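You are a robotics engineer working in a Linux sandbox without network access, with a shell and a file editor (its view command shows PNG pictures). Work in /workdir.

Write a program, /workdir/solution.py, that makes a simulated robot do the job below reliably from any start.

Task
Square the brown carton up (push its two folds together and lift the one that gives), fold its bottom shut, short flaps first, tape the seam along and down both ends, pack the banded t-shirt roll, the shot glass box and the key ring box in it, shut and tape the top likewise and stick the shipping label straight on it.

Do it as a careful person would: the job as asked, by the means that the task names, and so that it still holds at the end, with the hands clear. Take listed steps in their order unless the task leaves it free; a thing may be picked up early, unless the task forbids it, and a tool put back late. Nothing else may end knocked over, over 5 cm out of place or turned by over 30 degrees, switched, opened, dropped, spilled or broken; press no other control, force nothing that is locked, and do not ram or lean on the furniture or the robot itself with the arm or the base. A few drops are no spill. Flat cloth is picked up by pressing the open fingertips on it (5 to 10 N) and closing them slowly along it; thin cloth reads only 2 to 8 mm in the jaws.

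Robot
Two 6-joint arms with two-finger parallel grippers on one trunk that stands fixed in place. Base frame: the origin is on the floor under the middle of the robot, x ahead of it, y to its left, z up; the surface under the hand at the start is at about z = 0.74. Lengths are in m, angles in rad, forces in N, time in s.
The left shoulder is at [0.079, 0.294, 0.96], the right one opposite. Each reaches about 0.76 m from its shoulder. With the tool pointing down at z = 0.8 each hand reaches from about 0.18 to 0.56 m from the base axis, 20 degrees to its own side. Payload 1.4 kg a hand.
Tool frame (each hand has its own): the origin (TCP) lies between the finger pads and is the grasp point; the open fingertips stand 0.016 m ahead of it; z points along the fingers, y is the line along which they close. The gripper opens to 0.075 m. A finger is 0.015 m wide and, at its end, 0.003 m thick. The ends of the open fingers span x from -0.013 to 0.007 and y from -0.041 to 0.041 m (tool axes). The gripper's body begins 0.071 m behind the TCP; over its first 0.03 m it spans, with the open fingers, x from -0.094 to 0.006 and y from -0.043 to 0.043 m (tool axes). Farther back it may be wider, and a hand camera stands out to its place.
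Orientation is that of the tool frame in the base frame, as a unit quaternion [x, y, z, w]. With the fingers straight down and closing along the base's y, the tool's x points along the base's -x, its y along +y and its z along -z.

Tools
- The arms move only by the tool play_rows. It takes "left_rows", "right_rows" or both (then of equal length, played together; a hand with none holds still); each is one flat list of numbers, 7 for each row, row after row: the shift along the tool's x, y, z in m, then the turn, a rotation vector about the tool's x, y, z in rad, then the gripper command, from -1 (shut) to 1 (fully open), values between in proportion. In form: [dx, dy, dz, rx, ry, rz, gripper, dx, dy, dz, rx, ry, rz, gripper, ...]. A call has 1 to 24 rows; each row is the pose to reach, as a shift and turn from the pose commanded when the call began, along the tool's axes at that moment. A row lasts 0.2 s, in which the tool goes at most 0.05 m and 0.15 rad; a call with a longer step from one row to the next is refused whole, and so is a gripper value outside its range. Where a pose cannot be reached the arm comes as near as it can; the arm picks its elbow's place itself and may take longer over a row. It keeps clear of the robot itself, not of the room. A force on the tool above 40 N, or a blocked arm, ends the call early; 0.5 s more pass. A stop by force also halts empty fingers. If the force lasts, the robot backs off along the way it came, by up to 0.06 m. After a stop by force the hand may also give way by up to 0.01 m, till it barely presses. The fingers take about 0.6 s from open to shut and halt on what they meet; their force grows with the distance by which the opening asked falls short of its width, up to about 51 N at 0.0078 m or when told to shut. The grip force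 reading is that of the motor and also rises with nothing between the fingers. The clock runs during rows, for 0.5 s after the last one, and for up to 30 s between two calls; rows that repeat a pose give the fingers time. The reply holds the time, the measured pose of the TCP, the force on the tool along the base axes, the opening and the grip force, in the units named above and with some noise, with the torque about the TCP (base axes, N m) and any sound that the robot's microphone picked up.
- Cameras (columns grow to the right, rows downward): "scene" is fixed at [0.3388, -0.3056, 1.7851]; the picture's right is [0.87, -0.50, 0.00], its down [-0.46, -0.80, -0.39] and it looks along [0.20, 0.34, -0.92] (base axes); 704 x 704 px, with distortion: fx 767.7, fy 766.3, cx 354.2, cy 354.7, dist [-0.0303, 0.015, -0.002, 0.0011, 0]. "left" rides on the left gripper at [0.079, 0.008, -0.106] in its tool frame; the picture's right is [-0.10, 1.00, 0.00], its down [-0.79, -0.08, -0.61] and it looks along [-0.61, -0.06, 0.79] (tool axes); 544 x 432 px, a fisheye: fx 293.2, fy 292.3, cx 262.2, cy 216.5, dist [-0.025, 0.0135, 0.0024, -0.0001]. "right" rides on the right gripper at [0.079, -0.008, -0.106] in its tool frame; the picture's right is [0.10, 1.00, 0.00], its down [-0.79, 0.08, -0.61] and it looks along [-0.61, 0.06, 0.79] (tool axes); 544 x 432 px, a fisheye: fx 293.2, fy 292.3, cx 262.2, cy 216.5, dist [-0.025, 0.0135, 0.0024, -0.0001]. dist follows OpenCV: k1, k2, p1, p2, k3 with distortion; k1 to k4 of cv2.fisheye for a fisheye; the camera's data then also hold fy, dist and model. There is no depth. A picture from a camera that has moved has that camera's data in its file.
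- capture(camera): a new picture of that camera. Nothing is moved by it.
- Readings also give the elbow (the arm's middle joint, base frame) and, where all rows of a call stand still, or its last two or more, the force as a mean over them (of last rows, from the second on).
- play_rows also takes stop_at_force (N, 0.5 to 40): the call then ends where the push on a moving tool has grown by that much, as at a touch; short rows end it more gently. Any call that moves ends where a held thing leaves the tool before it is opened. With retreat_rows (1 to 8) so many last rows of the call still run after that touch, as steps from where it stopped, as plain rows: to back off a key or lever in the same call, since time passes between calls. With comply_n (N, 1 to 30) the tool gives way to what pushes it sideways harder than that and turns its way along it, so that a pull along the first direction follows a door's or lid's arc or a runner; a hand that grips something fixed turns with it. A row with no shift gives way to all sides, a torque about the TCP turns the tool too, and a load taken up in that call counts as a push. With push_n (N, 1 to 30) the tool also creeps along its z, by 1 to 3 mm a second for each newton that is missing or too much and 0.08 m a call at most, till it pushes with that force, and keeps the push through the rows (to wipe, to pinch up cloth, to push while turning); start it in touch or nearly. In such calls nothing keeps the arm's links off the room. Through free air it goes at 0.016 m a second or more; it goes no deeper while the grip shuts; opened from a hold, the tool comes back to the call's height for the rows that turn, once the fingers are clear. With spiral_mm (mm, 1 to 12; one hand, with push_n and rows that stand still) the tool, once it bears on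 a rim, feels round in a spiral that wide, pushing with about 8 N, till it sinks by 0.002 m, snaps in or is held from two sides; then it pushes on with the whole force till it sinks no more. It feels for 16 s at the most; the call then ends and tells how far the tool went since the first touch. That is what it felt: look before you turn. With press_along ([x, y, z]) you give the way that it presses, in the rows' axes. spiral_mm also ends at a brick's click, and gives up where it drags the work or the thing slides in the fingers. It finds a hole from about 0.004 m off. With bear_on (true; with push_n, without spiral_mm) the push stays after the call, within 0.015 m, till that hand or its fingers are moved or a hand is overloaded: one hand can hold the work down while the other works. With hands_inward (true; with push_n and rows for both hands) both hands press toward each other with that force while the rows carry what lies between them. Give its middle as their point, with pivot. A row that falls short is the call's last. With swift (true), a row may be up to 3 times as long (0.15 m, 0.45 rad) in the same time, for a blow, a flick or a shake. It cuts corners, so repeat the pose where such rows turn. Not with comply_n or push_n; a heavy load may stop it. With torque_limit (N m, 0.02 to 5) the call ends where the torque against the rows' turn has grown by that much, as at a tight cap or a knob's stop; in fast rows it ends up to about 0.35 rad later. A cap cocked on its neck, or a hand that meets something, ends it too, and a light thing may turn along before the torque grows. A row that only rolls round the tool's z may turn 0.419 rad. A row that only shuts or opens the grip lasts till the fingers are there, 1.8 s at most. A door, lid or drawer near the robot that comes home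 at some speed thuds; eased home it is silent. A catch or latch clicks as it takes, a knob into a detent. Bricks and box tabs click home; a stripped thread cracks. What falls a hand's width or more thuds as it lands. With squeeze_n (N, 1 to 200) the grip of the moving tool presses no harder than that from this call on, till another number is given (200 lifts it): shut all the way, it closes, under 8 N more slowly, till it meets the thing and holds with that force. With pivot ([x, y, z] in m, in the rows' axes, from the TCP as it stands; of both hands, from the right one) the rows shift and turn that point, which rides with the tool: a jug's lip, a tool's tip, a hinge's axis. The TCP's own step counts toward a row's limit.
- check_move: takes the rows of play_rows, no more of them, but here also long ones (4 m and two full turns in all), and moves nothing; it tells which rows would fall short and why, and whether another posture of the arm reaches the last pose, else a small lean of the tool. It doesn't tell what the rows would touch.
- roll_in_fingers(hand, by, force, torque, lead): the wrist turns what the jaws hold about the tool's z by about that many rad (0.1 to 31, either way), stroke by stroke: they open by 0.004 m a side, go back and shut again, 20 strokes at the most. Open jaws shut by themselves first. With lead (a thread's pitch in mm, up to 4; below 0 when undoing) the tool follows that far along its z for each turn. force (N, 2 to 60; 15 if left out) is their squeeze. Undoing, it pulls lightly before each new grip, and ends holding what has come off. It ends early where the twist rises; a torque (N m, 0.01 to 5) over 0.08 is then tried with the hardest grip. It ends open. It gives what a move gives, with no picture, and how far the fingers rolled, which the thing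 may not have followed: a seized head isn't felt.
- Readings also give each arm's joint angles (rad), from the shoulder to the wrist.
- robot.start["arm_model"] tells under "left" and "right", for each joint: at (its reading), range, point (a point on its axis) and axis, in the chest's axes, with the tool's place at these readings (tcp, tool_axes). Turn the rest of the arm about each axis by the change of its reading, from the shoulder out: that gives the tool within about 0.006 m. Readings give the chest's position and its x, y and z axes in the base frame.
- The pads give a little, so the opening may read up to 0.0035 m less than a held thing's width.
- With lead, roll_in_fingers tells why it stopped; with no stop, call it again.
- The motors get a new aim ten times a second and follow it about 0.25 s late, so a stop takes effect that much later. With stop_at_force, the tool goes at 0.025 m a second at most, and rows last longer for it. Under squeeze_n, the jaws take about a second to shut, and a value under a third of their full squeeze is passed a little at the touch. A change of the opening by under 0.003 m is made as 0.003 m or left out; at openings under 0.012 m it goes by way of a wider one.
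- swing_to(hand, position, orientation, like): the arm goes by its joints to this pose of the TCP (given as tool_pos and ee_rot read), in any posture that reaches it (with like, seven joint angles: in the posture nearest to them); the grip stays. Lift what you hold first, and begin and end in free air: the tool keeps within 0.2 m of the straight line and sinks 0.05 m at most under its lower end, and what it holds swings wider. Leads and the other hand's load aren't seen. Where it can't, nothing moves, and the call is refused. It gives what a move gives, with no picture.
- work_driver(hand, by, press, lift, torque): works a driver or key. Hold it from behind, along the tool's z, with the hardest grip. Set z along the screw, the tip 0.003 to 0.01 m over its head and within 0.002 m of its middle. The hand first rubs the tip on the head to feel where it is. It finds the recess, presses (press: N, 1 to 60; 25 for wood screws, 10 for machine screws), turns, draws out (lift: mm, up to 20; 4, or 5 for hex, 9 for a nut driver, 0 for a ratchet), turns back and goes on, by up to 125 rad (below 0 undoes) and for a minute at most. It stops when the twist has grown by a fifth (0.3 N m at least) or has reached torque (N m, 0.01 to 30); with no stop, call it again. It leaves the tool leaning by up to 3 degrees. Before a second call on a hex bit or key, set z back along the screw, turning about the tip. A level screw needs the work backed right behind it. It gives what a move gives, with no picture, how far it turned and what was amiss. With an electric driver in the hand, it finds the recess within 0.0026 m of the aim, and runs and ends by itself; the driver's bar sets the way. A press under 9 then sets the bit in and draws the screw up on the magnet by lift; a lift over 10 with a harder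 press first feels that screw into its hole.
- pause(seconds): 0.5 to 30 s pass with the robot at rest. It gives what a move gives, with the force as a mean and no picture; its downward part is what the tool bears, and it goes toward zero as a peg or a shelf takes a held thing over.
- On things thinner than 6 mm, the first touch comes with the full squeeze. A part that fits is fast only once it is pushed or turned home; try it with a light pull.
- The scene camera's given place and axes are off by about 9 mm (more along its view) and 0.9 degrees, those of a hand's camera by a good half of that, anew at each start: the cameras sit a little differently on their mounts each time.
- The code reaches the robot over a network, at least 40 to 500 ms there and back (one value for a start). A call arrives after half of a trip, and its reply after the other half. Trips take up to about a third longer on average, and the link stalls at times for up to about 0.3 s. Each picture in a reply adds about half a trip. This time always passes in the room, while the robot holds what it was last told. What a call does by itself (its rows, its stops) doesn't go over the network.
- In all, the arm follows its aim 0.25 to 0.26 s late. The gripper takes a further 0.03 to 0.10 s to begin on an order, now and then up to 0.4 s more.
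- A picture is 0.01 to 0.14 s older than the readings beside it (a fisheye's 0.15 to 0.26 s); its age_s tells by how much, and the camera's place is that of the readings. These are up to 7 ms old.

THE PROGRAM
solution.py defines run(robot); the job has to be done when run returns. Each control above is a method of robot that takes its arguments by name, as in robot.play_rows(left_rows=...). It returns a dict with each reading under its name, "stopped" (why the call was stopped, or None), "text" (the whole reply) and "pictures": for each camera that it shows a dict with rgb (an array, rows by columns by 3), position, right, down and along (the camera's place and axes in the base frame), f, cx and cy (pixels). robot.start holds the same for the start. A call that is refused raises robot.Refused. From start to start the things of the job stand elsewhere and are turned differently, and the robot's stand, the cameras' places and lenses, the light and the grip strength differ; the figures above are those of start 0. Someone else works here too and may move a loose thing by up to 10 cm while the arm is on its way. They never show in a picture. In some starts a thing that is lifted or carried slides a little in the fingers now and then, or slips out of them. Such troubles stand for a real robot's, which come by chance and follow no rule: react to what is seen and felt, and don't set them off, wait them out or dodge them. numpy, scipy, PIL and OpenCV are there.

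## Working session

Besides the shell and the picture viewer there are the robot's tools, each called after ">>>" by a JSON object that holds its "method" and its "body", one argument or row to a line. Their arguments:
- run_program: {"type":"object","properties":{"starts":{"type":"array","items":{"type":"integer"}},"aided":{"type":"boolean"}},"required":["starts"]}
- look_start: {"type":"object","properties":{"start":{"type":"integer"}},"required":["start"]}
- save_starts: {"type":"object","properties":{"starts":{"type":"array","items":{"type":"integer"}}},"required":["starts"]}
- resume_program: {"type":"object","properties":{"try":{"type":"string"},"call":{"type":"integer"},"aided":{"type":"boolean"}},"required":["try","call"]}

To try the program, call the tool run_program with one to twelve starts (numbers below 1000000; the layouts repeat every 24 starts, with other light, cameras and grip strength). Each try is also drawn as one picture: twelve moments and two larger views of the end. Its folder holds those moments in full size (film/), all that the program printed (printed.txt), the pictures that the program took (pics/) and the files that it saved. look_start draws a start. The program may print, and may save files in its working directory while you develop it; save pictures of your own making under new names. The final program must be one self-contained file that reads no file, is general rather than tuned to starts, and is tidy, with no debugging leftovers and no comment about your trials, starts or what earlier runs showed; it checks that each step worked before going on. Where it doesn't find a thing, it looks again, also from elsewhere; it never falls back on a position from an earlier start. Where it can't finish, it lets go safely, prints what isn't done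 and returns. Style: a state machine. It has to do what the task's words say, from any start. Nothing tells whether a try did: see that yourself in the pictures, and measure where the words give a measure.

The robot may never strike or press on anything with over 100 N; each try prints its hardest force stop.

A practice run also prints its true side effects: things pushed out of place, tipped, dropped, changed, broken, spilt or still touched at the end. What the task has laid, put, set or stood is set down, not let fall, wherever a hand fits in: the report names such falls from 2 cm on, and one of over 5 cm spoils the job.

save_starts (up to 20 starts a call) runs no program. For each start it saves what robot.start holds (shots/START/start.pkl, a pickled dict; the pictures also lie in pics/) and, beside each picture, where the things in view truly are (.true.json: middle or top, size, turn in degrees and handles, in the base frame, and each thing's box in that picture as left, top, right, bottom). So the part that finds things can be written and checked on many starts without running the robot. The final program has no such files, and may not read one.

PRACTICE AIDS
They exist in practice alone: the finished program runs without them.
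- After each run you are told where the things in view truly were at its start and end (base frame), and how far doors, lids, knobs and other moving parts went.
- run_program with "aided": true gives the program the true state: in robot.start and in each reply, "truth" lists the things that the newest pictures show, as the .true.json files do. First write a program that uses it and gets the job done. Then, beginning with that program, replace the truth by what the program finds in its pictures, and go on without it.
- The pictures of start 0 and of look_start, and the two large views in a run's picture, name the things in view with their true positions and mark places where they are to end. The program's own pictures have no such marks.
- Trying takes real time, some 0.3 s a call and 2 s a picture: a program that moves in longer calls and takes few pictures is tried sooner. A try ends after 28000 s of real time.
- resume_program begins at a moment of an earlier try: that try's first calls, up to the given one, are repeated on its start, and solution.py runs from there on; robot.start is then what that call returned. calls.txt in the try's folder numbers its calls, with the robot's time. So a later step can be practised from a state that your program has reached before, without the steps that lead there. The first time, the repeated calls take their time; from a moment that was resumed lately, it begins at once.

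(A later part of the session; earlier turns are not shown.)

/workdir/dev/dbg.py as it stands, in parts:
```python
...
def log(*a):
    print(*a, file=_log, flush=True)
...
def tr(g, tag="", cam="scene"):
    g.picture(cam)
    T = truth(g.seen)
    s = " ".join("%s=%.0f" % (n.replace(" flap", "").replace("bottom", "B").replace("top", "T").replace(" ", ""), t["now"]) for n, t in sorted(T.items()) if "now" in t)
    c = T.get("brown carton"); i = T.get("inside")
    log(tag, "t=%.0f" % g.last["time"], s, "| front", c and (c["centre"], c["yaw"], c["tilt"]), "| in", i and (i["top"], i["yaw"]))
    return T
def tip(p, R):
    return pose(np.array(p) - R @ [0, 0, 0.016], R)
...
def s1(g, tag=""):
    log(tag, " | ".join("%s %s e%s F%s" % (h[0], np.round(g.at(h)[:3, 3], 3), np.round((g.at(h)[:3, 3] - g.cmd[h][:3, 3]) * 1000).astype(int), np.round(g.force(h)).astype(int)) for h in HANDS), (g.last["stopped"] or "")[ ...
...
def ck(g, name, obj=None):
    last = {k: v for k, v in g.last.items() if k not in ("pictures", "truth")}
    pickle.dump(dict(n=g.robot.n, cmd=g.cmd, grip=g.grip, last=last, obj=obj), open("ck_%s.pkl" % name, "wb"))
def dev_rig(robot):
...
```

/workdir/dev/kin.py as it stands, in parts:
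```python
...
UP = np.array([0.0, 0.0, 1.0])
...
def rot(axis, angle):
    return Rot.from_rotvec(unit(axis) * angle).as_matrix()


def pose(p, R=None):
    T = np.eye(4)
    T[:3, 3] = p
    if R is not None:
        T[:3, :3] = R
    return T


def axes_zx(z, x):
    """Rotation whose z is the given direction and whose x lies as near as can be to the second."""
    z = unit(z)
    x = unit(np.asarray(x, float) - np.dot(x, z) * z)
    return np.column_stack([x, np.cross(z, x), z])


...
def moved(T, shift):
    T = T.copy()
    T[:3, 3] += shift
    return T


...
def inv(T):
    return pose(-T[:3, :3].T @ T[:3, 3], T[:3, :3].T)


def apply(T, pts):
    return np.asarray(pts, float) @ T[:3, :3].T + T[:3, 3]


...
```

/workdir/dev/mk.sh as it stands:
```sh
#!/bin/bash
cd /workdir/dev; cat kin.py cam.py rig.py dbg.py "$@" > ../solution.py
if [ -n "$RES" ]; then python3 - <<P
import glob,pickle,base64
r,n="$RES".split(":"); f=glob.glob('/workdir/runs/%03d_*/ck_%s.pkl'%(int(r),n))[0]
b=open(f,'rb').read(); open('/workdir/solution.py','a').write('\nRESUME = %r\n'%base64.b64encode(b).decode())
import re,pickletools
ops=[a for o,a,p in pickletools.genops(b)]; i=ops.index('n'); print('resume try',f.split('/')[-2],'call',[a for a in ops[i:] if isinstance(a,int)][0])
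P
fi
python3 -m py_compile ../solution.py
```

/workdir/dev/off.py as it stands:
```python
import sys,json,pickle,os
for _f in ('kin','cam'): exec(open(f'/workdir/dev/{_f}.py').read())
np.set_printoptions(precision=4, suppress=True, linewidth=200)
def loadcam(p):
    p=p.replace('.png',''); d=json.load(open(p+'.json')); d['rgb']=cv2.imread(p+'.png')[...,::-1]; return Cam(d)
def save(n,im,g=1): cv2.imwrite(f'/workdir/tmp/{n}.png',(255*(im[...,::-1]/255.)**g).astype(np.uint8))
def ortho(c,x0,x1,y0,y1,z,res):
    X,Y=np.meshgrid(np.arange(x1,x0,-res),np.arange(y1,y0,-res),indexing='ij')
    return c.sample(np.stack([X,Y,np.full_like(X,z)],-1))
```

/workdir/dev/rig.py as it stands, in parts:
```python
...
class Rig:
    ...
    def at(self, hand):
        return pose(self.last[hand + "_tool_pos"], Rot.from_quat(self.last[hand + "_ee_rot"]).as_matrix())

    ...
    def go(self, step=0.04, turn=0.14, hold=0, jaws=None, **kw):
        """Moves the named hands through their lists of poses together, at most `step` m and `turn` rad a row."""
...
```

```bash
cd /workdir; dev/show | sed 's/backwall=[0-9]* //; s/rightwall=[0-9]* //; s/| in.*//'
```

```text
/workdir/runs/013_start14/
 l [0.354 0.167 0.749] e[15  7 19] F[-2  3 10] | r [0.458 0.084 0.852] e[  1 -12  -4] F[-4 -6  0] 
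at 105 hold 0 t=32 leftwall=94 | front ([0.479, 0.199, 0.742], -82.0, 0) 
   back t=36 leftwall=44 | front ([0.479, 0.199, 0.742], -82.0, 0) 
 l [0.354 0.167 0.749] e[15  7 19] F[-3  2 10] | r [0.459 0.085 0.856] e[  2 -11   0] F[-4 -3  1] 
at 105 hold 0 t=39 leftwall=94 | front ([0.479, 0.199, 0.742], -82.0, 0) 
   back t=44 leftwall=45 | front ([0.479, 0.199, 0.742], -82.0, 0) 
 l [0.354 0.167 0.749] e[15  7 19] F[-2  1 10] | r [0.458 0.087 0.855] e[ 2 -9 -1] F[-6 -6  1] 
at 105 hold 30 t=78 leftwall=96 | front ([0.48, 0.199, 0.742], -81.0, 0) 
   back t=82 leftT=1 leftwall=47 | front None 
 l [0.354 0.166 0.748] e[16  6 18] F[-2  2  9] | r [0.457 0.087 0.855] e[ 1 -9 -1] F[-3 -3  0] 
at 105 hold 0 t=86 leftwall=96 | front ([0.48, 0.199, 0.742], -81.0, 0) 
   back t=90 leftT=1 leftwall=47 | front None 
   >> right hand out of reach, approached as far as the arm can: row 13 (row 13: the arm would meet the other arm; short by 0.007 m and 0.0 rad)
 l [0.354 0.166 0.748] e[16  6 18] F[-3  2 10] | r [0.464 0.105 0.848] e[  7 -32  13] F[-7 -8  2] 
at 130 hold 0 t=94 leftwall=106 | front ([0.48, 0.199, 0.742], -81.0, 0) 
   back t=99 leftT=1 leftwall=52 | front None 
   >> right hand out of reach, approached as far as the arm can: row 16 (row 16: the arm would meet the other arm; short by 0.011 m and 0.0 rad)
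 l [0.354 0.166 0.748] e[16  6 18] F[-2  2 10] | r [0.462 0.105 0.849] e[  5 -57  42] F[4 1 1] 
at 150 hold 0 t=104 leftwall=107 | front ([0.48, 0.199, 0.742], -81.0, 0) 
   back t=110 leftT=1 leftwall=55 | front None 
   >> right hand out of reach, approached as far as the arm can: row 20 (row 20: the arm would meet the other arm; short by 0.009 m and 0.0 rad)
 l [0.355 0.167 0.748] e[16  7 18] F[-1  2  8] | r [0.464 0.112 0.863] e[  8 -65  90] F[-2 -4  2] 
at 170 hold 0 t=116 leftwall=41 | front ([0.48, 0.203, 0.742], -80.0, 0) 
   back t=121 leftT=1 leftwall=24 | front None 
wait t=153 leftT=1 leftwall=24 | front None 
46 153.1 s capture
```

```bash
cd /workdir
python3 - <<'E'
exec(open('/workdir/dev/off.py').read())
ims=[]
for s in (3,17,2,0):
  c=loadcam(f'/workdir/shots/{s}/pics/000_scene')
  hsv=cv2.cvtColor(c.rgb,cv2.COLOR_RGB2HSV)
  for z in (0.795,):
    o=ortho(c,0.38,0.84,0.2,0.5,z,0.0005)
    for k in range(0,920,40): cv2.line(o,(0,k),(600,k),(0,255,0) if k%200==0 else (90,120,90),1)
    for k in range(0,600,40): cv2.line(o,(k,0),(k,920),(0,255,0) if k%200==0 else (90,120,90),1)
    ims.append(o)
save('a',np.hstack(ims[:3]),0.6)
E
```

```text
(no output)
```

View /workdir/tmp/a.png

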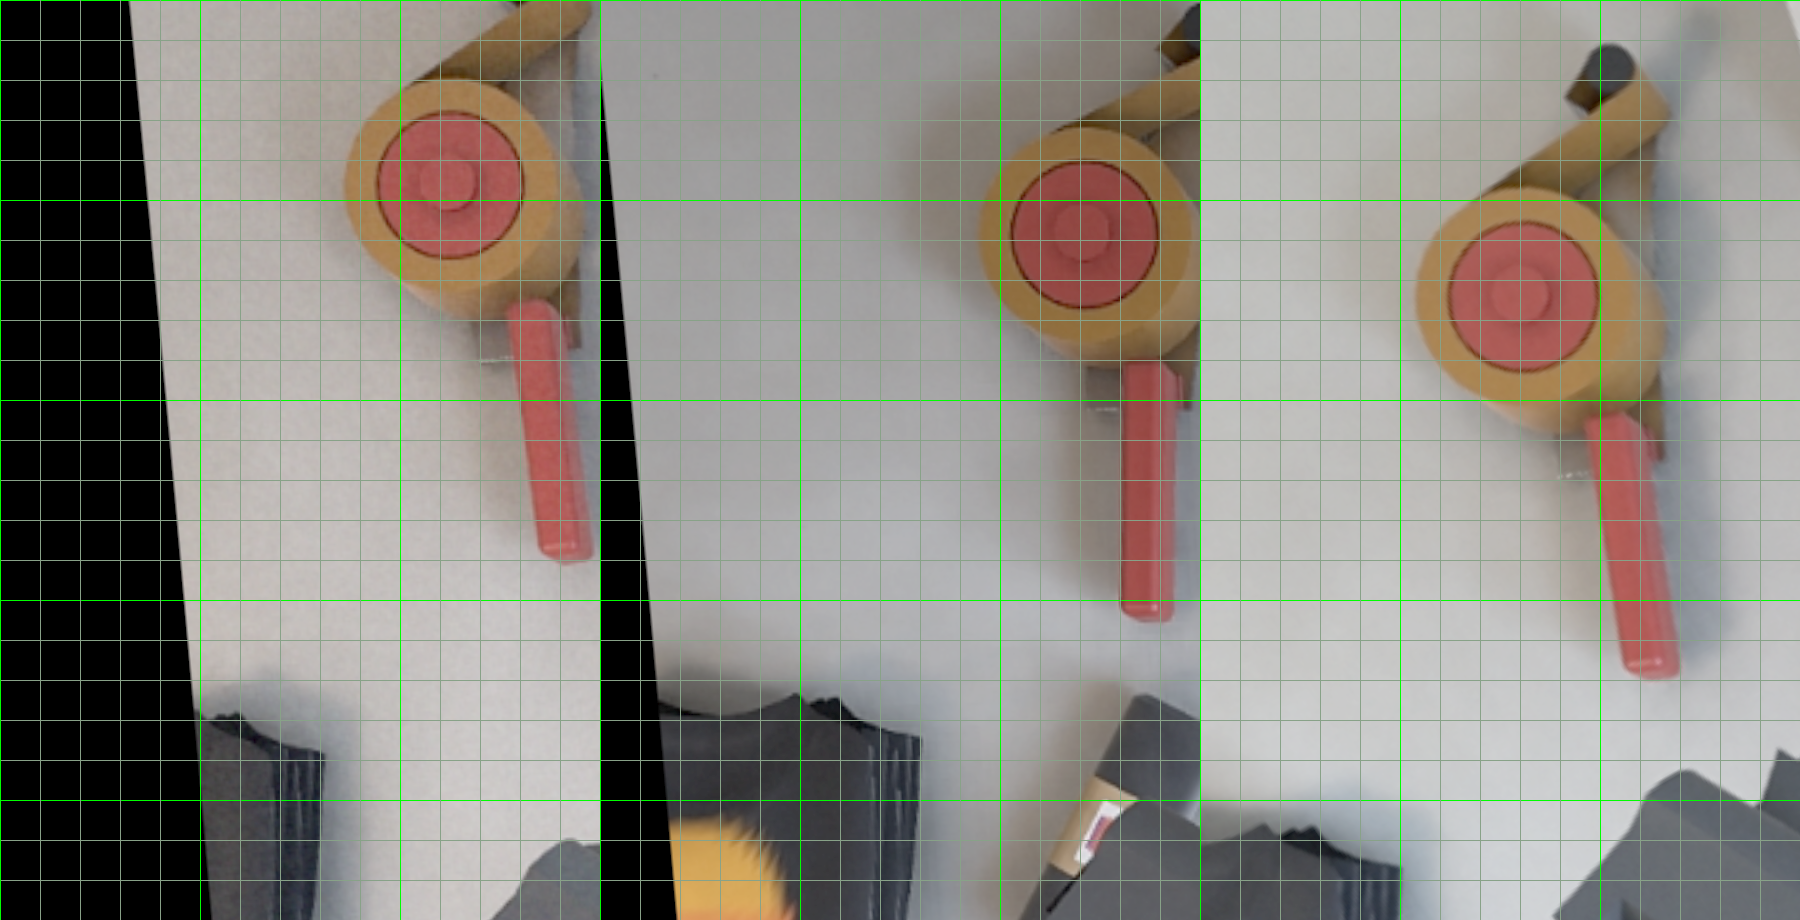

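```bash
cd /workdir
cat > dev/e4.py <<'E'
ROLLER = np.array([0.234, -0.033, 0.0])
def run(robot):
    g = dev_rig(robot)
    b = np.radians(40)
    HG = pose([0.04, 0, -0.004], axes_zx([np.sin(b), 0, -np.cos(b)], [-1, 0, 0]))
    G0 = pose([0.465, 0.237, 0.769], rot(UP, np.radians(4)))
    G = G0 @ HG
    R = tip([0.44, -0.175, 0.752], axes_zx([0.2, 0.6, -1], [-1, 0, 0]))
    g.go(left=[moved(G, [-0.03, 0, 0.1]), G], right=[moved(R, [0, 0, 0.1]), moved(R, [0, 0, 0.02])], jaws={"right": 0})
    g.go(jaws={"left": 0}, right=moved(R, [0, 0, -0.02]), hold=5, step=0.01)
    g.go(left=moved(G, [-0.04, 0, 0.17]))
    def gun(y, z, a):
        a = np.radians(a)
        Rg = axes_zx([-1, 0, 0], [0, -np.cos(a), -np.sin(a)])
        return pose(np.array([0.48, y, z]) - Rg @ ROLLER, Rg) @ HG
    def show(tag):
        T = g.at("left") @ inv(HG)
        log(tag, "roller", apply(T, ROLLER), "xg", T[:3, 0], "zg", T[:3, 2]); s1(g)
        t = tr(g).get("red tape gun"); log("    ", t)
        log("    ", [t for t in g.seen["truth"] if "tape" in t["name"] and "gun" not in t["name"]])
    g.go(left=gun(-0.03, 0.88, 25)); show("air"); ck(g, "air")
    g.go(left=gun(-0.03, 0.74, 25), step=0.015); show("down"); ck(g, "down")
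    g.go(left=gun(0.10, 0.74, 25), step=0.01); show("drag"); ck(g, "drag")
    g.go(left=gun(0.10, 0.83, 25), step=0.01); show("lift")
    g.go(left=gun(0.10, 0.90, 25), step=0.01); show("lift")
    g.go(left=gun(0.15, 0.92, 25), step=0.01); show("lift")
E
dev/mk.sh e4.py
```

```text
(no output)
```

>>> {"method": "run_program", "body": {
  "starts": [7],
  "aided": true
}}

```text
start 7: the program ran to its end; ended at 25 s after 15 calls; force stops 0; side effects: tape gun is still touched; order label feed is still touched; order label is still touched; picture: runs/014_start7/film.png
truly, at the start (base frame, m): banded t-shirt roll middle [0.28, 0.068, 0.76], turned 82.0 degrees; brown carton inside top [0.467, 0.06, 0.818], turned -90.0 degrees; shot glass box middle [0.346, -0.31, 0.762], turned -91.0 degrees; key ring box middle [0.303, -0.128, 0.753], turned -100.0 degrees; shipping label middle [0.492, -0.28, 0.815], turned -103.0 degrees; brown carton left bottom flap middle [0.426, 0.09, 0.748], turned to 0.0 degrees (shut 90.0, open 0.0); brown carton front bottom flap middle [0.422, 0.06, 0.742], turned to 0.0 degrees (shut 90.0, open 0.0); brown carton back bottom flap middle [0.422, -0.09, 0.751], turned to 0.0 degrees (shut 90.0, open 0.0); brown carton left wall middle [0.511, 0.09, 0.748], turned to 2.0 degrees (shut 90.0, open 0.0); label feeder middle [0.517, -0.286, 0.777], turned -103.0 degrees; brown carton back wall middle [0.511, -0.09, 0.751], turned to 178.0 degrees (shut 90.0, open 0.0); silicone wrap middle [0.422, -0.415, 0.772], turned -90.0 degrees; red tape gun middle [0.557, 0.26, 0.769], turned 4.0 degrees; brown carton left top flap middle [0.596, 0.089, 0.748], turned to 0.0 degrees (shut 90.0, open 0.0); folded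 printed t-shirt middle [0.338, 0.466, 0.792], turned -90.0 degrees; brown carton front top flap middle [0.6, 0.059, 0.742], turned to 0.0 degrees (shut 90.0, open 0.0)
truly, at the end (base frame, m): banded t-shirt roll middle [0.28, 0.068, 0.76], turned 82.0 degrees; brown carton inside top [0.467, 0.06, 0.818], turned -90.0 degrees; shot glass box middle [0.346, -0.31, 0.762], turned -91.0 degrees; key ring box middle [0.303, -0.128, 0.753], turned -100.0 degrees; shipping label middle [0.492, -0.28, 0.816], turned -104.0 degrees; brown carton right bottom flap middle [0.426, -0.12, 0.744], turned to -0.0 degrees (shut 90.0, open 0.0); red tape gun middle [0.474, 0.177, 0.954], turned -94.0 degrees; brown carton right wall middle [0.511, -0.121, 0.744], turned to 2.0 degrees (shut 90.0, open 0.0); brown carton back bottom flap middle [0.422, -0.09, 0.751], turned to 0.0 degrees (shut 90.0, open 0.0); brown carton back wall middle [0.511, -0.09, 0.751], turned to 178.0 degrees (shut 90.0, open 0.0); label feeder middle [0.517, -0.286, 0.777], turned -104.0 degrees; brown carton back top flap middle [0.6, -0.091, 0.751], turned to 0.0 degrees (shut 90.0, open 0.0); silicone wrap middle [0.422, -0.415, 0.772], turned -90.0 degrees; brown carton front bottom flap middle [0.422, 0.06, 0.742], turned to 0.0 degrees (shut 90.0, open 0.0); silicone wrap middle [0.505, -0.415, 0.772], turned -90.0 degrees; brown carton left wall middle [0.511, 0.09, 0.748], turned to 2.0 degrees (shut 90.0, open 0.0)
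truly, parts that move: brown carton left bottom flap turns from 90 (shut) to 0 (open) degrees: 0 at the start, 0 to 0 on the way, 0 at the end; brown carton front bottom flap turns from 90 (shut) to 0 (open) degrees: 0 at the start, 0 to 0 on the way, 0 at the end; brown carton back bottom flap turns from 90 (shut) to 0 (open) degrees: 0 at the start, 0 to 0 on the way, 0 at the end; brown carton left wall turns from 90 (shut) to 0 (open) degrees: 2 at the start, 2 to 2 on the way, 2 at the end; brown carton back wall turns from 90 (shut) to 0 (open) degrees: 178 at the start, 178 to 178 on the way, 178 at the end; brown carton left top flap turns from 90 (shut) to 0 (open) degrees: 0 at the start, 0 to 0 on the way, 0 at the end; brown carton front top flap turns from 90 (shut) to 0 (open) degrees: 0 at the start, 0 to 0 on the way, 0 at the end; brown carton back top flap turns from 90 (shut) to 0 (open) degrees: 0 at the start, 0 to 0 on the way, 0 at the end
```

```bash
cd /workdir; dev/show | sed 's/backwall=[0-9]* //; s/rightwall=[0-9]* //; s/| in.*//'; R=$(dev/last); python3 - $R <<'E'
import sys,glob,cv2,numpy as np
fs=sorted(glob.glob(sys.argv[1]+'/pics/*scene.png'))[1:]
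ims=[cv2.resize(cv2.imread(f)[150:480,100:480],None,fx=1.5,fy=1.5,interpolation=cv2.INTER_CUBIC) for f in fs]
cv2.imwrite('/workdir/tmp/a.png',(255*(np.vstack([np.hstack(ims[:3]),np.hstack(ims[3:6])])/255.)**0.7).astype(np.uint8))
E
```

```text
/workdir/runs/014_start7/
air roller [ 0.4544 -0.0181  0.8291] xg [-0.0537 -0.8785 -0.4747] zg [-0.9919 -0.0079  0.1268]
 l [0.473 0.137 0.949] e[-11   5 -42] F[-1  0  0] | r [ 0.451 -0.178  0.778] e[13  5 32] F[-6  0 16] 
 t=11 leftwall=2 | front None 
     {'name': 'red tape gun', 'centre': [0.468, 0.086, 0.919], 'size': [0.307, 0.125, 0.058], 'yaw': -98.0, 'tilt': 75, 'foot_top_z': [0.787, 1.051], 'handles': [[0.475, 0.177, 0.948]]}
     []
down roller [ 0.4922 -0.0424  0.7832] xg [ 0.0237 -0.9355 -0.3525] zg [-0.9964  0.0064 -0.084 ]
 l [0.489 0.127 0.883] e[ 5 -4 31] F[ 1 -2  0] | r [ 0.451 -0.178  0.778] e[14  5 32] F[-5 -1 15] 
 t=14 leftwall=2 | front None 
     {'name': 'red tape gun', 'centre': [0.49, 0.073, 0.861], 'size': [0.307, 0.125, 0.058], 'yaw': -92.0, 'tilt': 88, 'foot_top_z': [0.749, 0.973], 'handles': [[0.494, 0.166, 0.877]]}
     []
!!REACH left -0.11 [-0.1047  0.7019  2.6388 -1.4002  0.8507 -2.1641] [0.484  0.2619 0.8519]
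   >> left hand out of reach, approached as far as the arm can: row 9 (row 9: joint 4, 6 at its end (1 is at the shoulder); short by 0.012 m and 0.017 rad)
drag roller [0.4904 0.0326 0.7767] xg [ 0.0142 -0.9374 -0.348 ] zg [-0.998   0.008  -0.0623]
 l [0.49  0.203 0.875] e[  6 -59  23] F[-1 -2  3] | r [ 0.451 -0.178  0.778] e[14  5 32] F[-7 -1 16] 
 t=17 leftwall=2 | front None 
     {'name': 'red tape gun', 'centre': [0.49, 0.147, 0.857], 'size': [0.307, 0.125, 0.058], 'yaw': -93.0, 'tilt': 87, 'foot_top_z': [0.748, 0.965], 'handles': [[0.494, 0.241, 0.869]]}
     []
!!REACH left -0.11 [-0.1047  0.6457  2.649  -1.3541  0.8507 -2.1641] [0.484  0.2619 0.8619]
lift roller [0.4598 0.0518 0.7977] xg [-0.0279 -0.9082 -0.4176] zg [-0.9922 -0.0257  0.122 ]
 l [0.473 0.214 0.908] e[-11 -48 -34] F[ 2  0 -9] | r [ 0.451 -0.178  0.778] e[14  5 32] F[-7 -1 16] 
 t=20 leftwall=2 | front None 
     {'name': 'red tape gun', 'centre': [0.471, 0.161, 0.883], 'size': [0.307, 0.125, 0.058], 'yaw': -95.0, 'tilt': 76, 'foot_top_z': [0.762, 1.004], 'handles': [[0.474, 0.254, 0.903]]}
     []
!!REACH left -0.11 [-0.1047  0.1619  2.6398 -0.8612  0.8507 -2.1641] [0.484  0.2619 0.9519]
lift roller [0.4612 0.055  0.8611] xg [-0.0251 -0.9056 -0.4234] zg [-0.9908 -0.0338  0.131 ]
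 l [0.474 0.217 0.972] e[-10 -45 -40] F[ 1  0 -7] | r [ 0.451 -0.178  0.778] e[14  5 32] F[-6 -1 16] 
 t=22 leftwall=2 | front None 
     {'name': 'red tape gun', 'centre': [0.472, 0.162, 0.947], 'size': [0.307, 0.125, 0.058], 'yaw': -95.0, 'tilt': 75, 'foot_top_z': [0.825, 1.069], 'handles': [[0.475, 0.255, 0.967]]}
     []
!!REACH left -0.21 [-0.2836 -0.0931  2.4377 -0.3307  0.6862 -2.2658] [0.484  0.3119 1.0319]
   >> left hand out of reach, approached as far as the arm can: row 3 (row 3: joint 6 at its end (1 is at the shoulder); short by 0.011 m and 0.017 rad)
lift roller [0.4642 0.0683 0.8697] xg [-0.0139 -0.912  -0.41  ] zg [-0.9904 -0.0439  0.1312]
 l [0.475 0.232 0.978] e[ -9 -80 -53] F[ 1 -1 -6] | r [ 0.451 -0.178  0.778] e[14  5 32] F[-5 -1 16] 
 t=24 leftwall=2 | front None 
     {'name': 'red tape gun', 'centre': [0.473, 0.177, 0.954], 'size': [0.307, 0.125, 0.058], 'yaw': -94.0, 'tilt': 75, 'foot_top_z': [0.834, 1.074], 'handles': [[0.476, 0.27, 0.973]]}
     []
15 24.3 s capture
```

View /workdir/tmp/a.png

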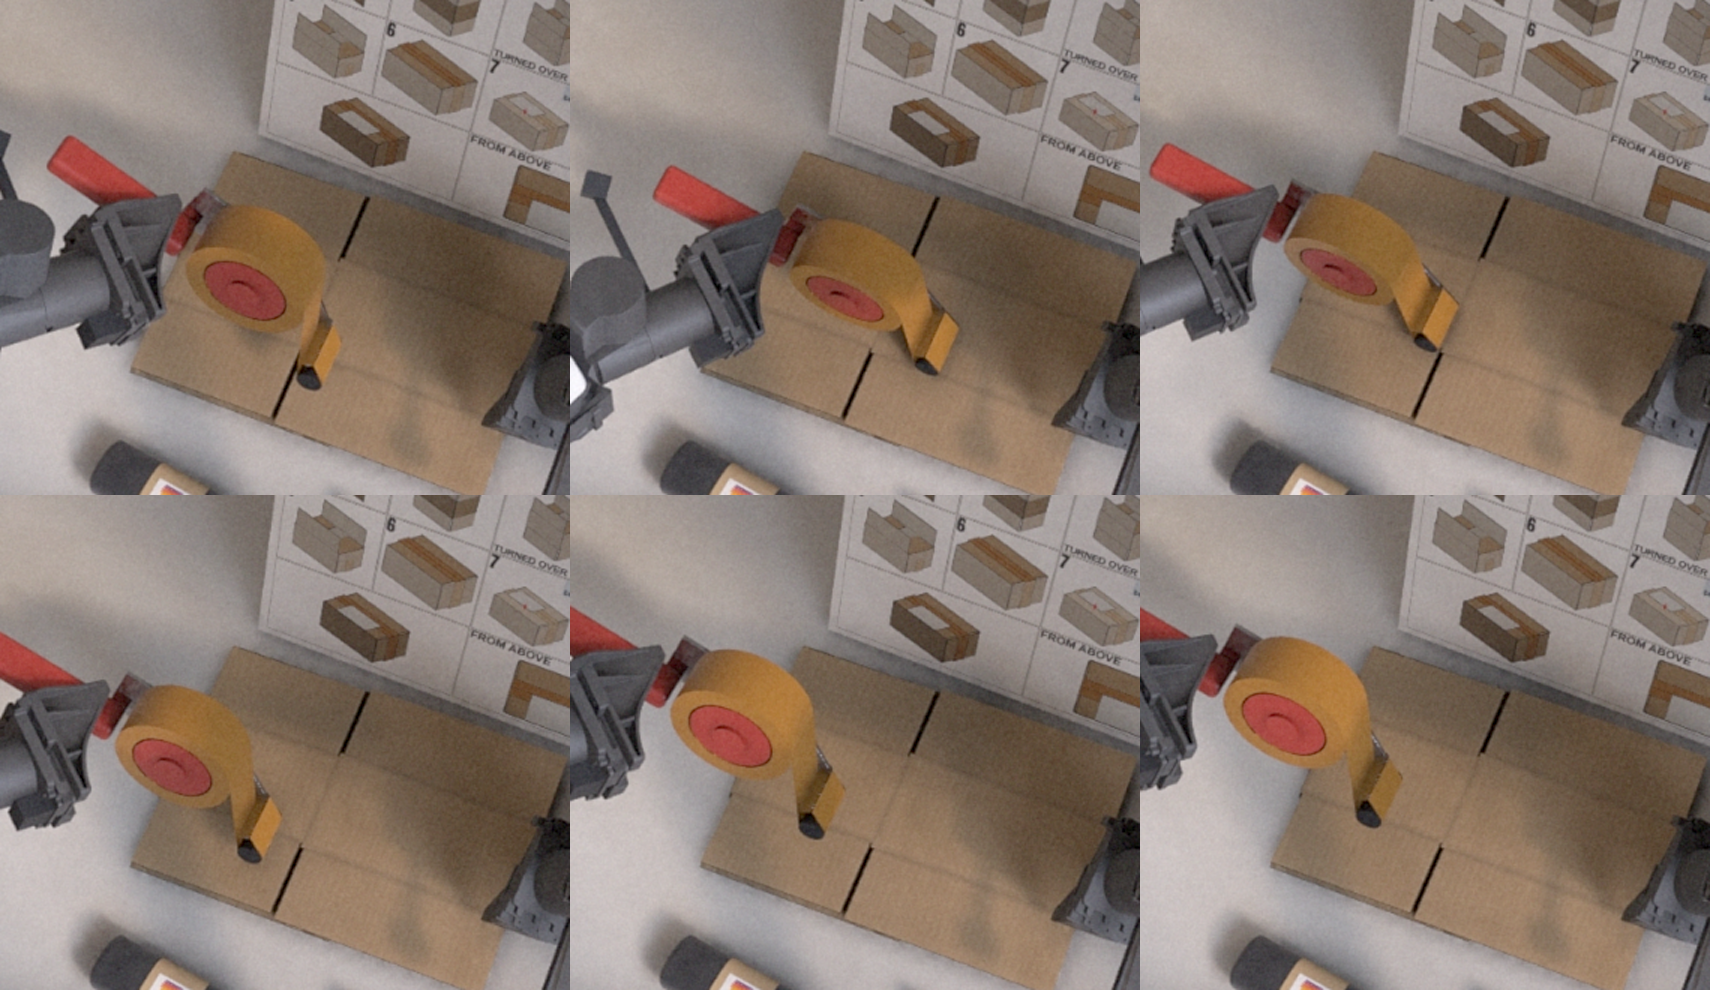

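```bash
cd /workdir; ls; ls dev; wc -l dev/*.py
```

```text
__pycache__
dev
pics
runs
shots
solution.py
start0
tmp
cam.py
dbg.py
e1.py
e2.py
e3.py
e4.py
kin.py
last
mk.sh
mont.py
off.py
rig.py
show
   47 dev/cam.py
   77 dev/dbg.py
   18 dev/e1.py
   25 dev/e2.py
   13 dev/e3.py
   26 dev/e4.py
   98 dev/kin.py
   13 dev/mont.py
    9 dev/off.py
   74 dev/rig.py
  400 total
```

```bash
cd /workdir; cat dev/kin.py dev/rig.py dev/dbg.py dev/mk.sh
```

```text
import numpy as np
from scipy.spatial.transform import Rotation as Rot

UP = np.array([0.0, 0.0, 1.0])


def unit(v):
    v = np.asarray(v, float)
    return v / np.linalg.norm(v)


def rot(axis, angle):
    return Rot.from_rotvec(unit(axis) * angle).as_matrix()


def pose(p, R=None):
    T = np.eye(4)
    T[:3, 3] = p
    if R is not None:
        T[:3, :3] = R
    return T


def axes_zx(z, x):
    """Rotation whose z is the given direction and whose x lies as near as can be to the second."""
    z = unit(z)
    x = unit(np.asarray(x, float) - np.dot(x, z) * z)
    return np.column_stack([x, np.cross(z, x), z])


def axes_zy(z, y):
    z = unit(z)
    y = unit(np.asarray(y, float) - np.dot(y, z) * z)
    return np.column_stack([np.cross(y, z), y, z])


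def moved(T, shift):
    T = T.copy()
    T[:3, 3] += shift
    return T


def turned(T, axis, angle, about):
    R = rot(axis, angle)
    about = np.asarray(about, float)
    return pose(about - R @ about, R) @ T


def inv(T):
    return pose(-T[:3, :3].T @ T[:3, 3], T[:3, :3].T)


def apply(T, pts):
    return np.asarray(pts, float) @ T[:3, :3].T + T[:3, 3]


def gap(A, B):
    """Distance and angle between two poses."""
    return np.linalg.norm(B[:3, 3] - A[:3, 3]), Rot.from_matrix(A[:3, :3].T @ B[:3, :3]).magnitude()


def blend(A, B, t):
    turn = Rot.from_matrix(A[:3, :3].T @ B[:3, :3]).as_rotvec()
    return pose(A[:3, 3] + t * (B[:3, 3] - A[:3, 3]), A[:3, :3] @ Rot.from_rotvec(t * turn).as_matrix())


SIDE = {"left": 1.0, "right": -1.0}
UPPER, FORE, FORE_BEND, WRIST = 0.264, float(np.hypot(0.245, 0.06)), float(np.arctan2(0.06, 0.245)), 0.074
WRIST_IN_TOOL = np.array([-0.044, 0.0, -0.1663])
LOW = np.array([-2.583, -1.536, 0.035, -1.536, 0.035, -2.059])
HIGH = np.array([3.019, 2.059, 3.054, 1.536, 3.107, 2.059])


def solve(hand, T):
    """Joint angles for a tool pose, the room left to the nearest limit (rad, below 0: out of reach), and the joints' places."""
    s = SIDE[hand]
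    base = np.array([0.06, 0.3 * s, 0.96])
    wrist = T[:3, 3] + T[:3, :3] @ WRIST_IN_TOOL
    az = np.arctan2(wrist[1] - base[1], wrist[0] - base[0])
    out, side = np.array([np.cos(az), np.sin(az), 0.0]), np.array([-np.sin(az), np.cos(az), 0.0])
    z = T[:3, 2]
    yaw = np.arcsin(np.clip(z @ side, -1, 1))
    pitch = np.arctan2(-z[2], z @ out)
    if pitch < -1.6:
        pitch += 2 * np.pi
    normal = np.sin(pitch) * out + np.cos(pitch) * UP
    shoulder = base + 0.02 * out
    knuckle = wrist - WRIST * (np.cos(pitch) * out - np.sin(pitch) * UP)
    r, h = (knuckle - shoulder) @ out, knuckle[2] - shoulder[2]
    far = np.hypot(r, h)
    bend = np.arccos(np.clip((far ** 2 - UPPER ** 2 - FORE ** 2) / (2 * UPPER * FORE), -1, 1))
    q2 = np.arctan2(r, h) - np.arctan2(FORE * np.sin(bend), UPPER + FORE * np.cos(bend))
    q3 = bend + FORE_BEND
    roll = np.arctan2(np.cross(-normal, T[:3, 0]) @ z, -normal @ T[:3, 0])
    q = np.array([-s * az, q2, q3, pitch - q2 - q3 + np.pi / 2, np.pi / 2 + s * yaw, -s * roll])
    room = min((q - LOW).min(), (HIGH - q).min(), 12.0 * (UPPER + FORE - far))
    elbow = shoulder + UPPER * (np.sin(q2) * out + np.cos(q2) * UP)
    return q, room, (shoulder, elbow, knuckle, wrist)
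HANDS = ("left", "right")


class Rig:
    """The two arms, moved by absolute tool poses."""

    def __init__(self, robot):
        self.robot = robot
        self.last = robot.start
        self.cmd = {h: self.at(h) for h in HANDS}
        self.grip = {h: float(np.clip(self.last[h + "_finger_gap"] / 0.0375 - 1, -1, 1)) for h in HANDS}

    def at(self, hand):
        return pose(self.last[hand + "_tool_pos"], Rot.from_quat(self.last[hand + "_ee_rot"]).as_matrix())

    def force(self, hand):
        return np.array(self.last[hand + "_force"])

    def opening(self, hand):
        return self.last[hand + "_finger_gap"]

    def rows(self, paths, grips=None, **options):
        """Plays equally long lists of poses; returns why it was stopped, or None."""
        grips = grips or {}
        n = len(next(iter(paths.values())))
        parts = -(-n // 24)
        size = -(-n // parts)
        for first in range(0, n, size):
            args = {}
            for h, path in paths.items():
                back, flat = inv(self.cmd[h]), []
                for k in range(first, min(n, first + size)):
                    D = back @ path[k]
                    self.grip[h] = float(grips[h][k]) if h in grips else self.grip[h]
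                    flat += [*D[:3, 3], *Rot.from_matrix(D[:3, :3]).as_rotvec(), self.grip[h]]
                    self.cmd[h] = path[k]
                args[h + "_rows"] = [round(float(v), 6) for v in flat]
            self.last = self.robot.play_rows(**args, **options)
            if self.last["stopped"]:
                for h in paths:
                    self.cmd[h] = self.at(h)
                return self.last["stopped"]
        return None

    def go(self, step=0.04, turn=0.14, hold=0, jaws=None, **kw):
        """Moves the named hands through their lists of poses together, at most `step` m and `turn` rad a row."""
        ways = {h: kw.pop(h) for h in HANDS if kw.get(h) is not None}
        kw = {k: v for k, v in kw.items() if k not in HANDS}
        ways = {h: [w] if isinstance(w, np.ndarray) else list(w) for h, w in ways.items()}
        for h, width in (jaws or {}).items():
            self.grip[h] = float(np.clip(width / 0.0375 - 1, -1, 1))
            ways.setdefault(h, [self.cmd[h]])
        legs = max(len(w) for w in ways.values())
        ways = {h: [self.cmd[h]] + w + [w[-1]] * (legs - len(w)) for h, w in ways.items()}
        paths = {h: [] for h in ways}
        for k in range(legs):
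            gaps = [gap(w[k], w[k + 1]) for w in ways.values()]
            n = max(1, int(np.ceil(max(max(d / step, a / turn) for d, a in gaps) - 1e-6)))
            for h, w in ways.items():
                paths[h] += [blend(w[k], w[k + 1], (i + 1) / n) for i in range(n)]
        return self.rows({h: p + [p[-1]] * hold for h, p in paths.items()}, **kw)

    def swing(self, hand, T):
        q = solve(hand, T)[0]
        self.last = self.robot.swing_to(hand=hand, position=[float(v) for v in T[:3, 3]],
                                        orientation=[float(v) for v in Rot.from_matrix(T[:3, :3]).as_quat()],
                                        like=[float(v) for v in np.insert(q, 2, 0.0)])
        self.cmd[hand] = self.at(hand) if self.last["stopped"] else T
        return self.last["stopped"]

    def picture(self, camera):
        reply = self.robot.capture(camera=camera)
        self.seen = reply
        return reply["pictures"][camera]
import json, time
np.set_printoptions(precision=4, suppress=True, linewidth=200)
_log = open("log.txt", "a")
def log(*a):
    print(*a, file=_log, flush=True)
def truth(r):
    return {t["name"].replace("brown carton ", ""): t for t in r.get("truth", [])}
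def st(g, tag=""):
    for h in HANDS:
        A = g.at(h); C = g.cmd[h]
        log(tag, h[0], "at", A[:3, 3], "err", np.round((A[:3, 3] - C[:3, 3]) * 1000, 1), "ang", np.round(np.degrees(Rot.from_matrix(A[:3, :3] @ C[:3, :3].T).as_rotvec()), 1), "F", g.force(h), "gap", g.opening(h), "stop", (g.last["stopped"] or "")[:90])
def look_pose(hand, eye, target, upv=(0, 0, 1)):
    """tool pose so that the hand camera is at eye and looks at target"""
    s = SIDE[hand]
    al = unit([-0.6088, -0.0606 * s, 0.791]); ri = unit(np.array([-0.1 * s, 0.995, 0.0])); ri = unit(ri - (ri @ al) * al)
    C = pose([0.079, 0.008 * s, -0.106], np.column_stack([ri, np.cross(al, ri), al]))
    z = unit(np.array(target, float) - eye)
    W = pose(eye, axes_zy(z, np.array(upv, float)))
    return W @ inv(C)
def view(g, hand, target, dist, d, xhint=(0, 0, -1), off=20):
    """put the hand camera at dist from target, looking along d, target in the free upper part of the picture"""
    d = unit(d)
    R = axes_zx(d, xhint)
    R = R @ rot([0, 1, 0], np.radians(off))
    eye = np.array(target) - dist * d
    return pose(eye - R @ [0.079, 0.008 * SIDE[hand], -0.106], R)
def tr(g, tag="", cam="scene"):
    g.picture(cam)
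    T = truth(g.seen)
    s = " ".join("%s=%.0f" % (n.replace(" flap", "").replace("bottom", "B").replace("top", "T").replace(" ", ""), t["now"]) for n, t in sorted(T.items()) if "now" in t)
    c = T.get("brown carton"); i = T.get("inside")
    log(tag, "t=%.0f" % g.last["time"], s, "| front", c and (c["centre"], c["yaw"], c["tilt"]), "| in", i and (i["top"], i["yaw"]))
    return T
def tip(p, R):
    return pose(np.array(p) - R @ [0, 0, 0.016], R)
def settle(g, n=2, **tg):
    for _ in range(n):
        g.go(**{h: moved(g.cmd[h], np.clip(T[:3, 3] - g.at(h)[:3, 3], -0.01, 0.01) * 0.8) for h, T in tg.items()})
def wall_angle(T):
    for n in ("left wall", "right wall"):
        if n in T: return T[n]["now"]
    if "back wall" in T: return 180 - T["back wall"]["now"]
    return -1
def s1(g, tag=""):
    log(tag, " | ".join("%s %s e%s F%s" % (h[0], np.round(g.at(h)[:3, 3], 3), np.round((g.at(h)[:3, 3] - g.cmd[h][:3, 3]) * 1000).astype(int), np.round(g.force(h)).astype(int)) for h in HANDS), (g.last["stopped"] or "")[:80])
_rows = Rig.rows
def _rows_dbg(self, paths, grips=None, **o):
    for h, p in paths.items():
        r = [solve(h, T)[1] for T in p]
        if min(r) < 0.02: log("!!REACH", h, round(min(r), 2), solve(h, p[int(np.argmin(r))])[0], p[int(np.argmin(r))][:3, 3])
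    out = _rows(self, paths, grips, **o)
    for l in self.last["text"].split("\n"):
        if not l.startswith(("time", "left_", "right_", "chest", "left joints", "right joints")): log("   >>", l[:260])
    return out
Rig.rows = _rows_dbg
import pickle, base64, os
RESUME = None
class Counted:
    def __init__(self, robot, n=0):
        self._r = robot; self.n = n; self.start = robot.start; self.Refused = robot.Refused
    def __getattr__(self, k):
        f = getattr(self._r, k)
        def call(**kw):
            self.n += 1
            return f(**kw)
        return call
def ck(g, name, obj=None):
    last = {k: v for k, v in g.last.items() if k not in ("pictures", "truth")}
    pickle.dump(dict(n=g.robot.n, cmd=g.cmd, grip=g.grip, last=last, obj=obj), open("ck_%s.pkl" % name, "wb"))
def dev_rig(robot):
    g = Rig.__new__(Rig)
    if RESUME:
        d = pickle.loads(base64.b64decode(RESUME))
        g.robot = Counted(robot, d["n"]); g.cmd, g.grip, g.last, g.obj = d["cmd"], d["grip"], d["last"], d["obj"]
    else:
        g.__init__(Counted(robot)); g.obj = None
    return g
#!/bin/bash
cd /workdir/dev; cat kin.py cam.py rig.py dbg.py "$@" > ../solution.py
if [ -n "$RES" ]; then python3 - <<P
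import glob,pickle,base64
r,n="$RES".split(":"); f=glob.glob('/workdir/runs/%03d_*/ck_%s.pkl'%(int(r),n))[0]
b=open(f,'rb').read(); open('/workdir/solution.py','a').write('\nRESUME = %r\n'%base64.b64encode(b).decode())
import re,pickletools
ops=[a for o,a,p in pickletools.genops(b)]; i=ops.index('n'); print('resume try',f.split('/')[-2],'call',[a for a in ops[i:] if isinstance(a,int)][0])
P
fi
python3 -m py_compile ../solution.py
```

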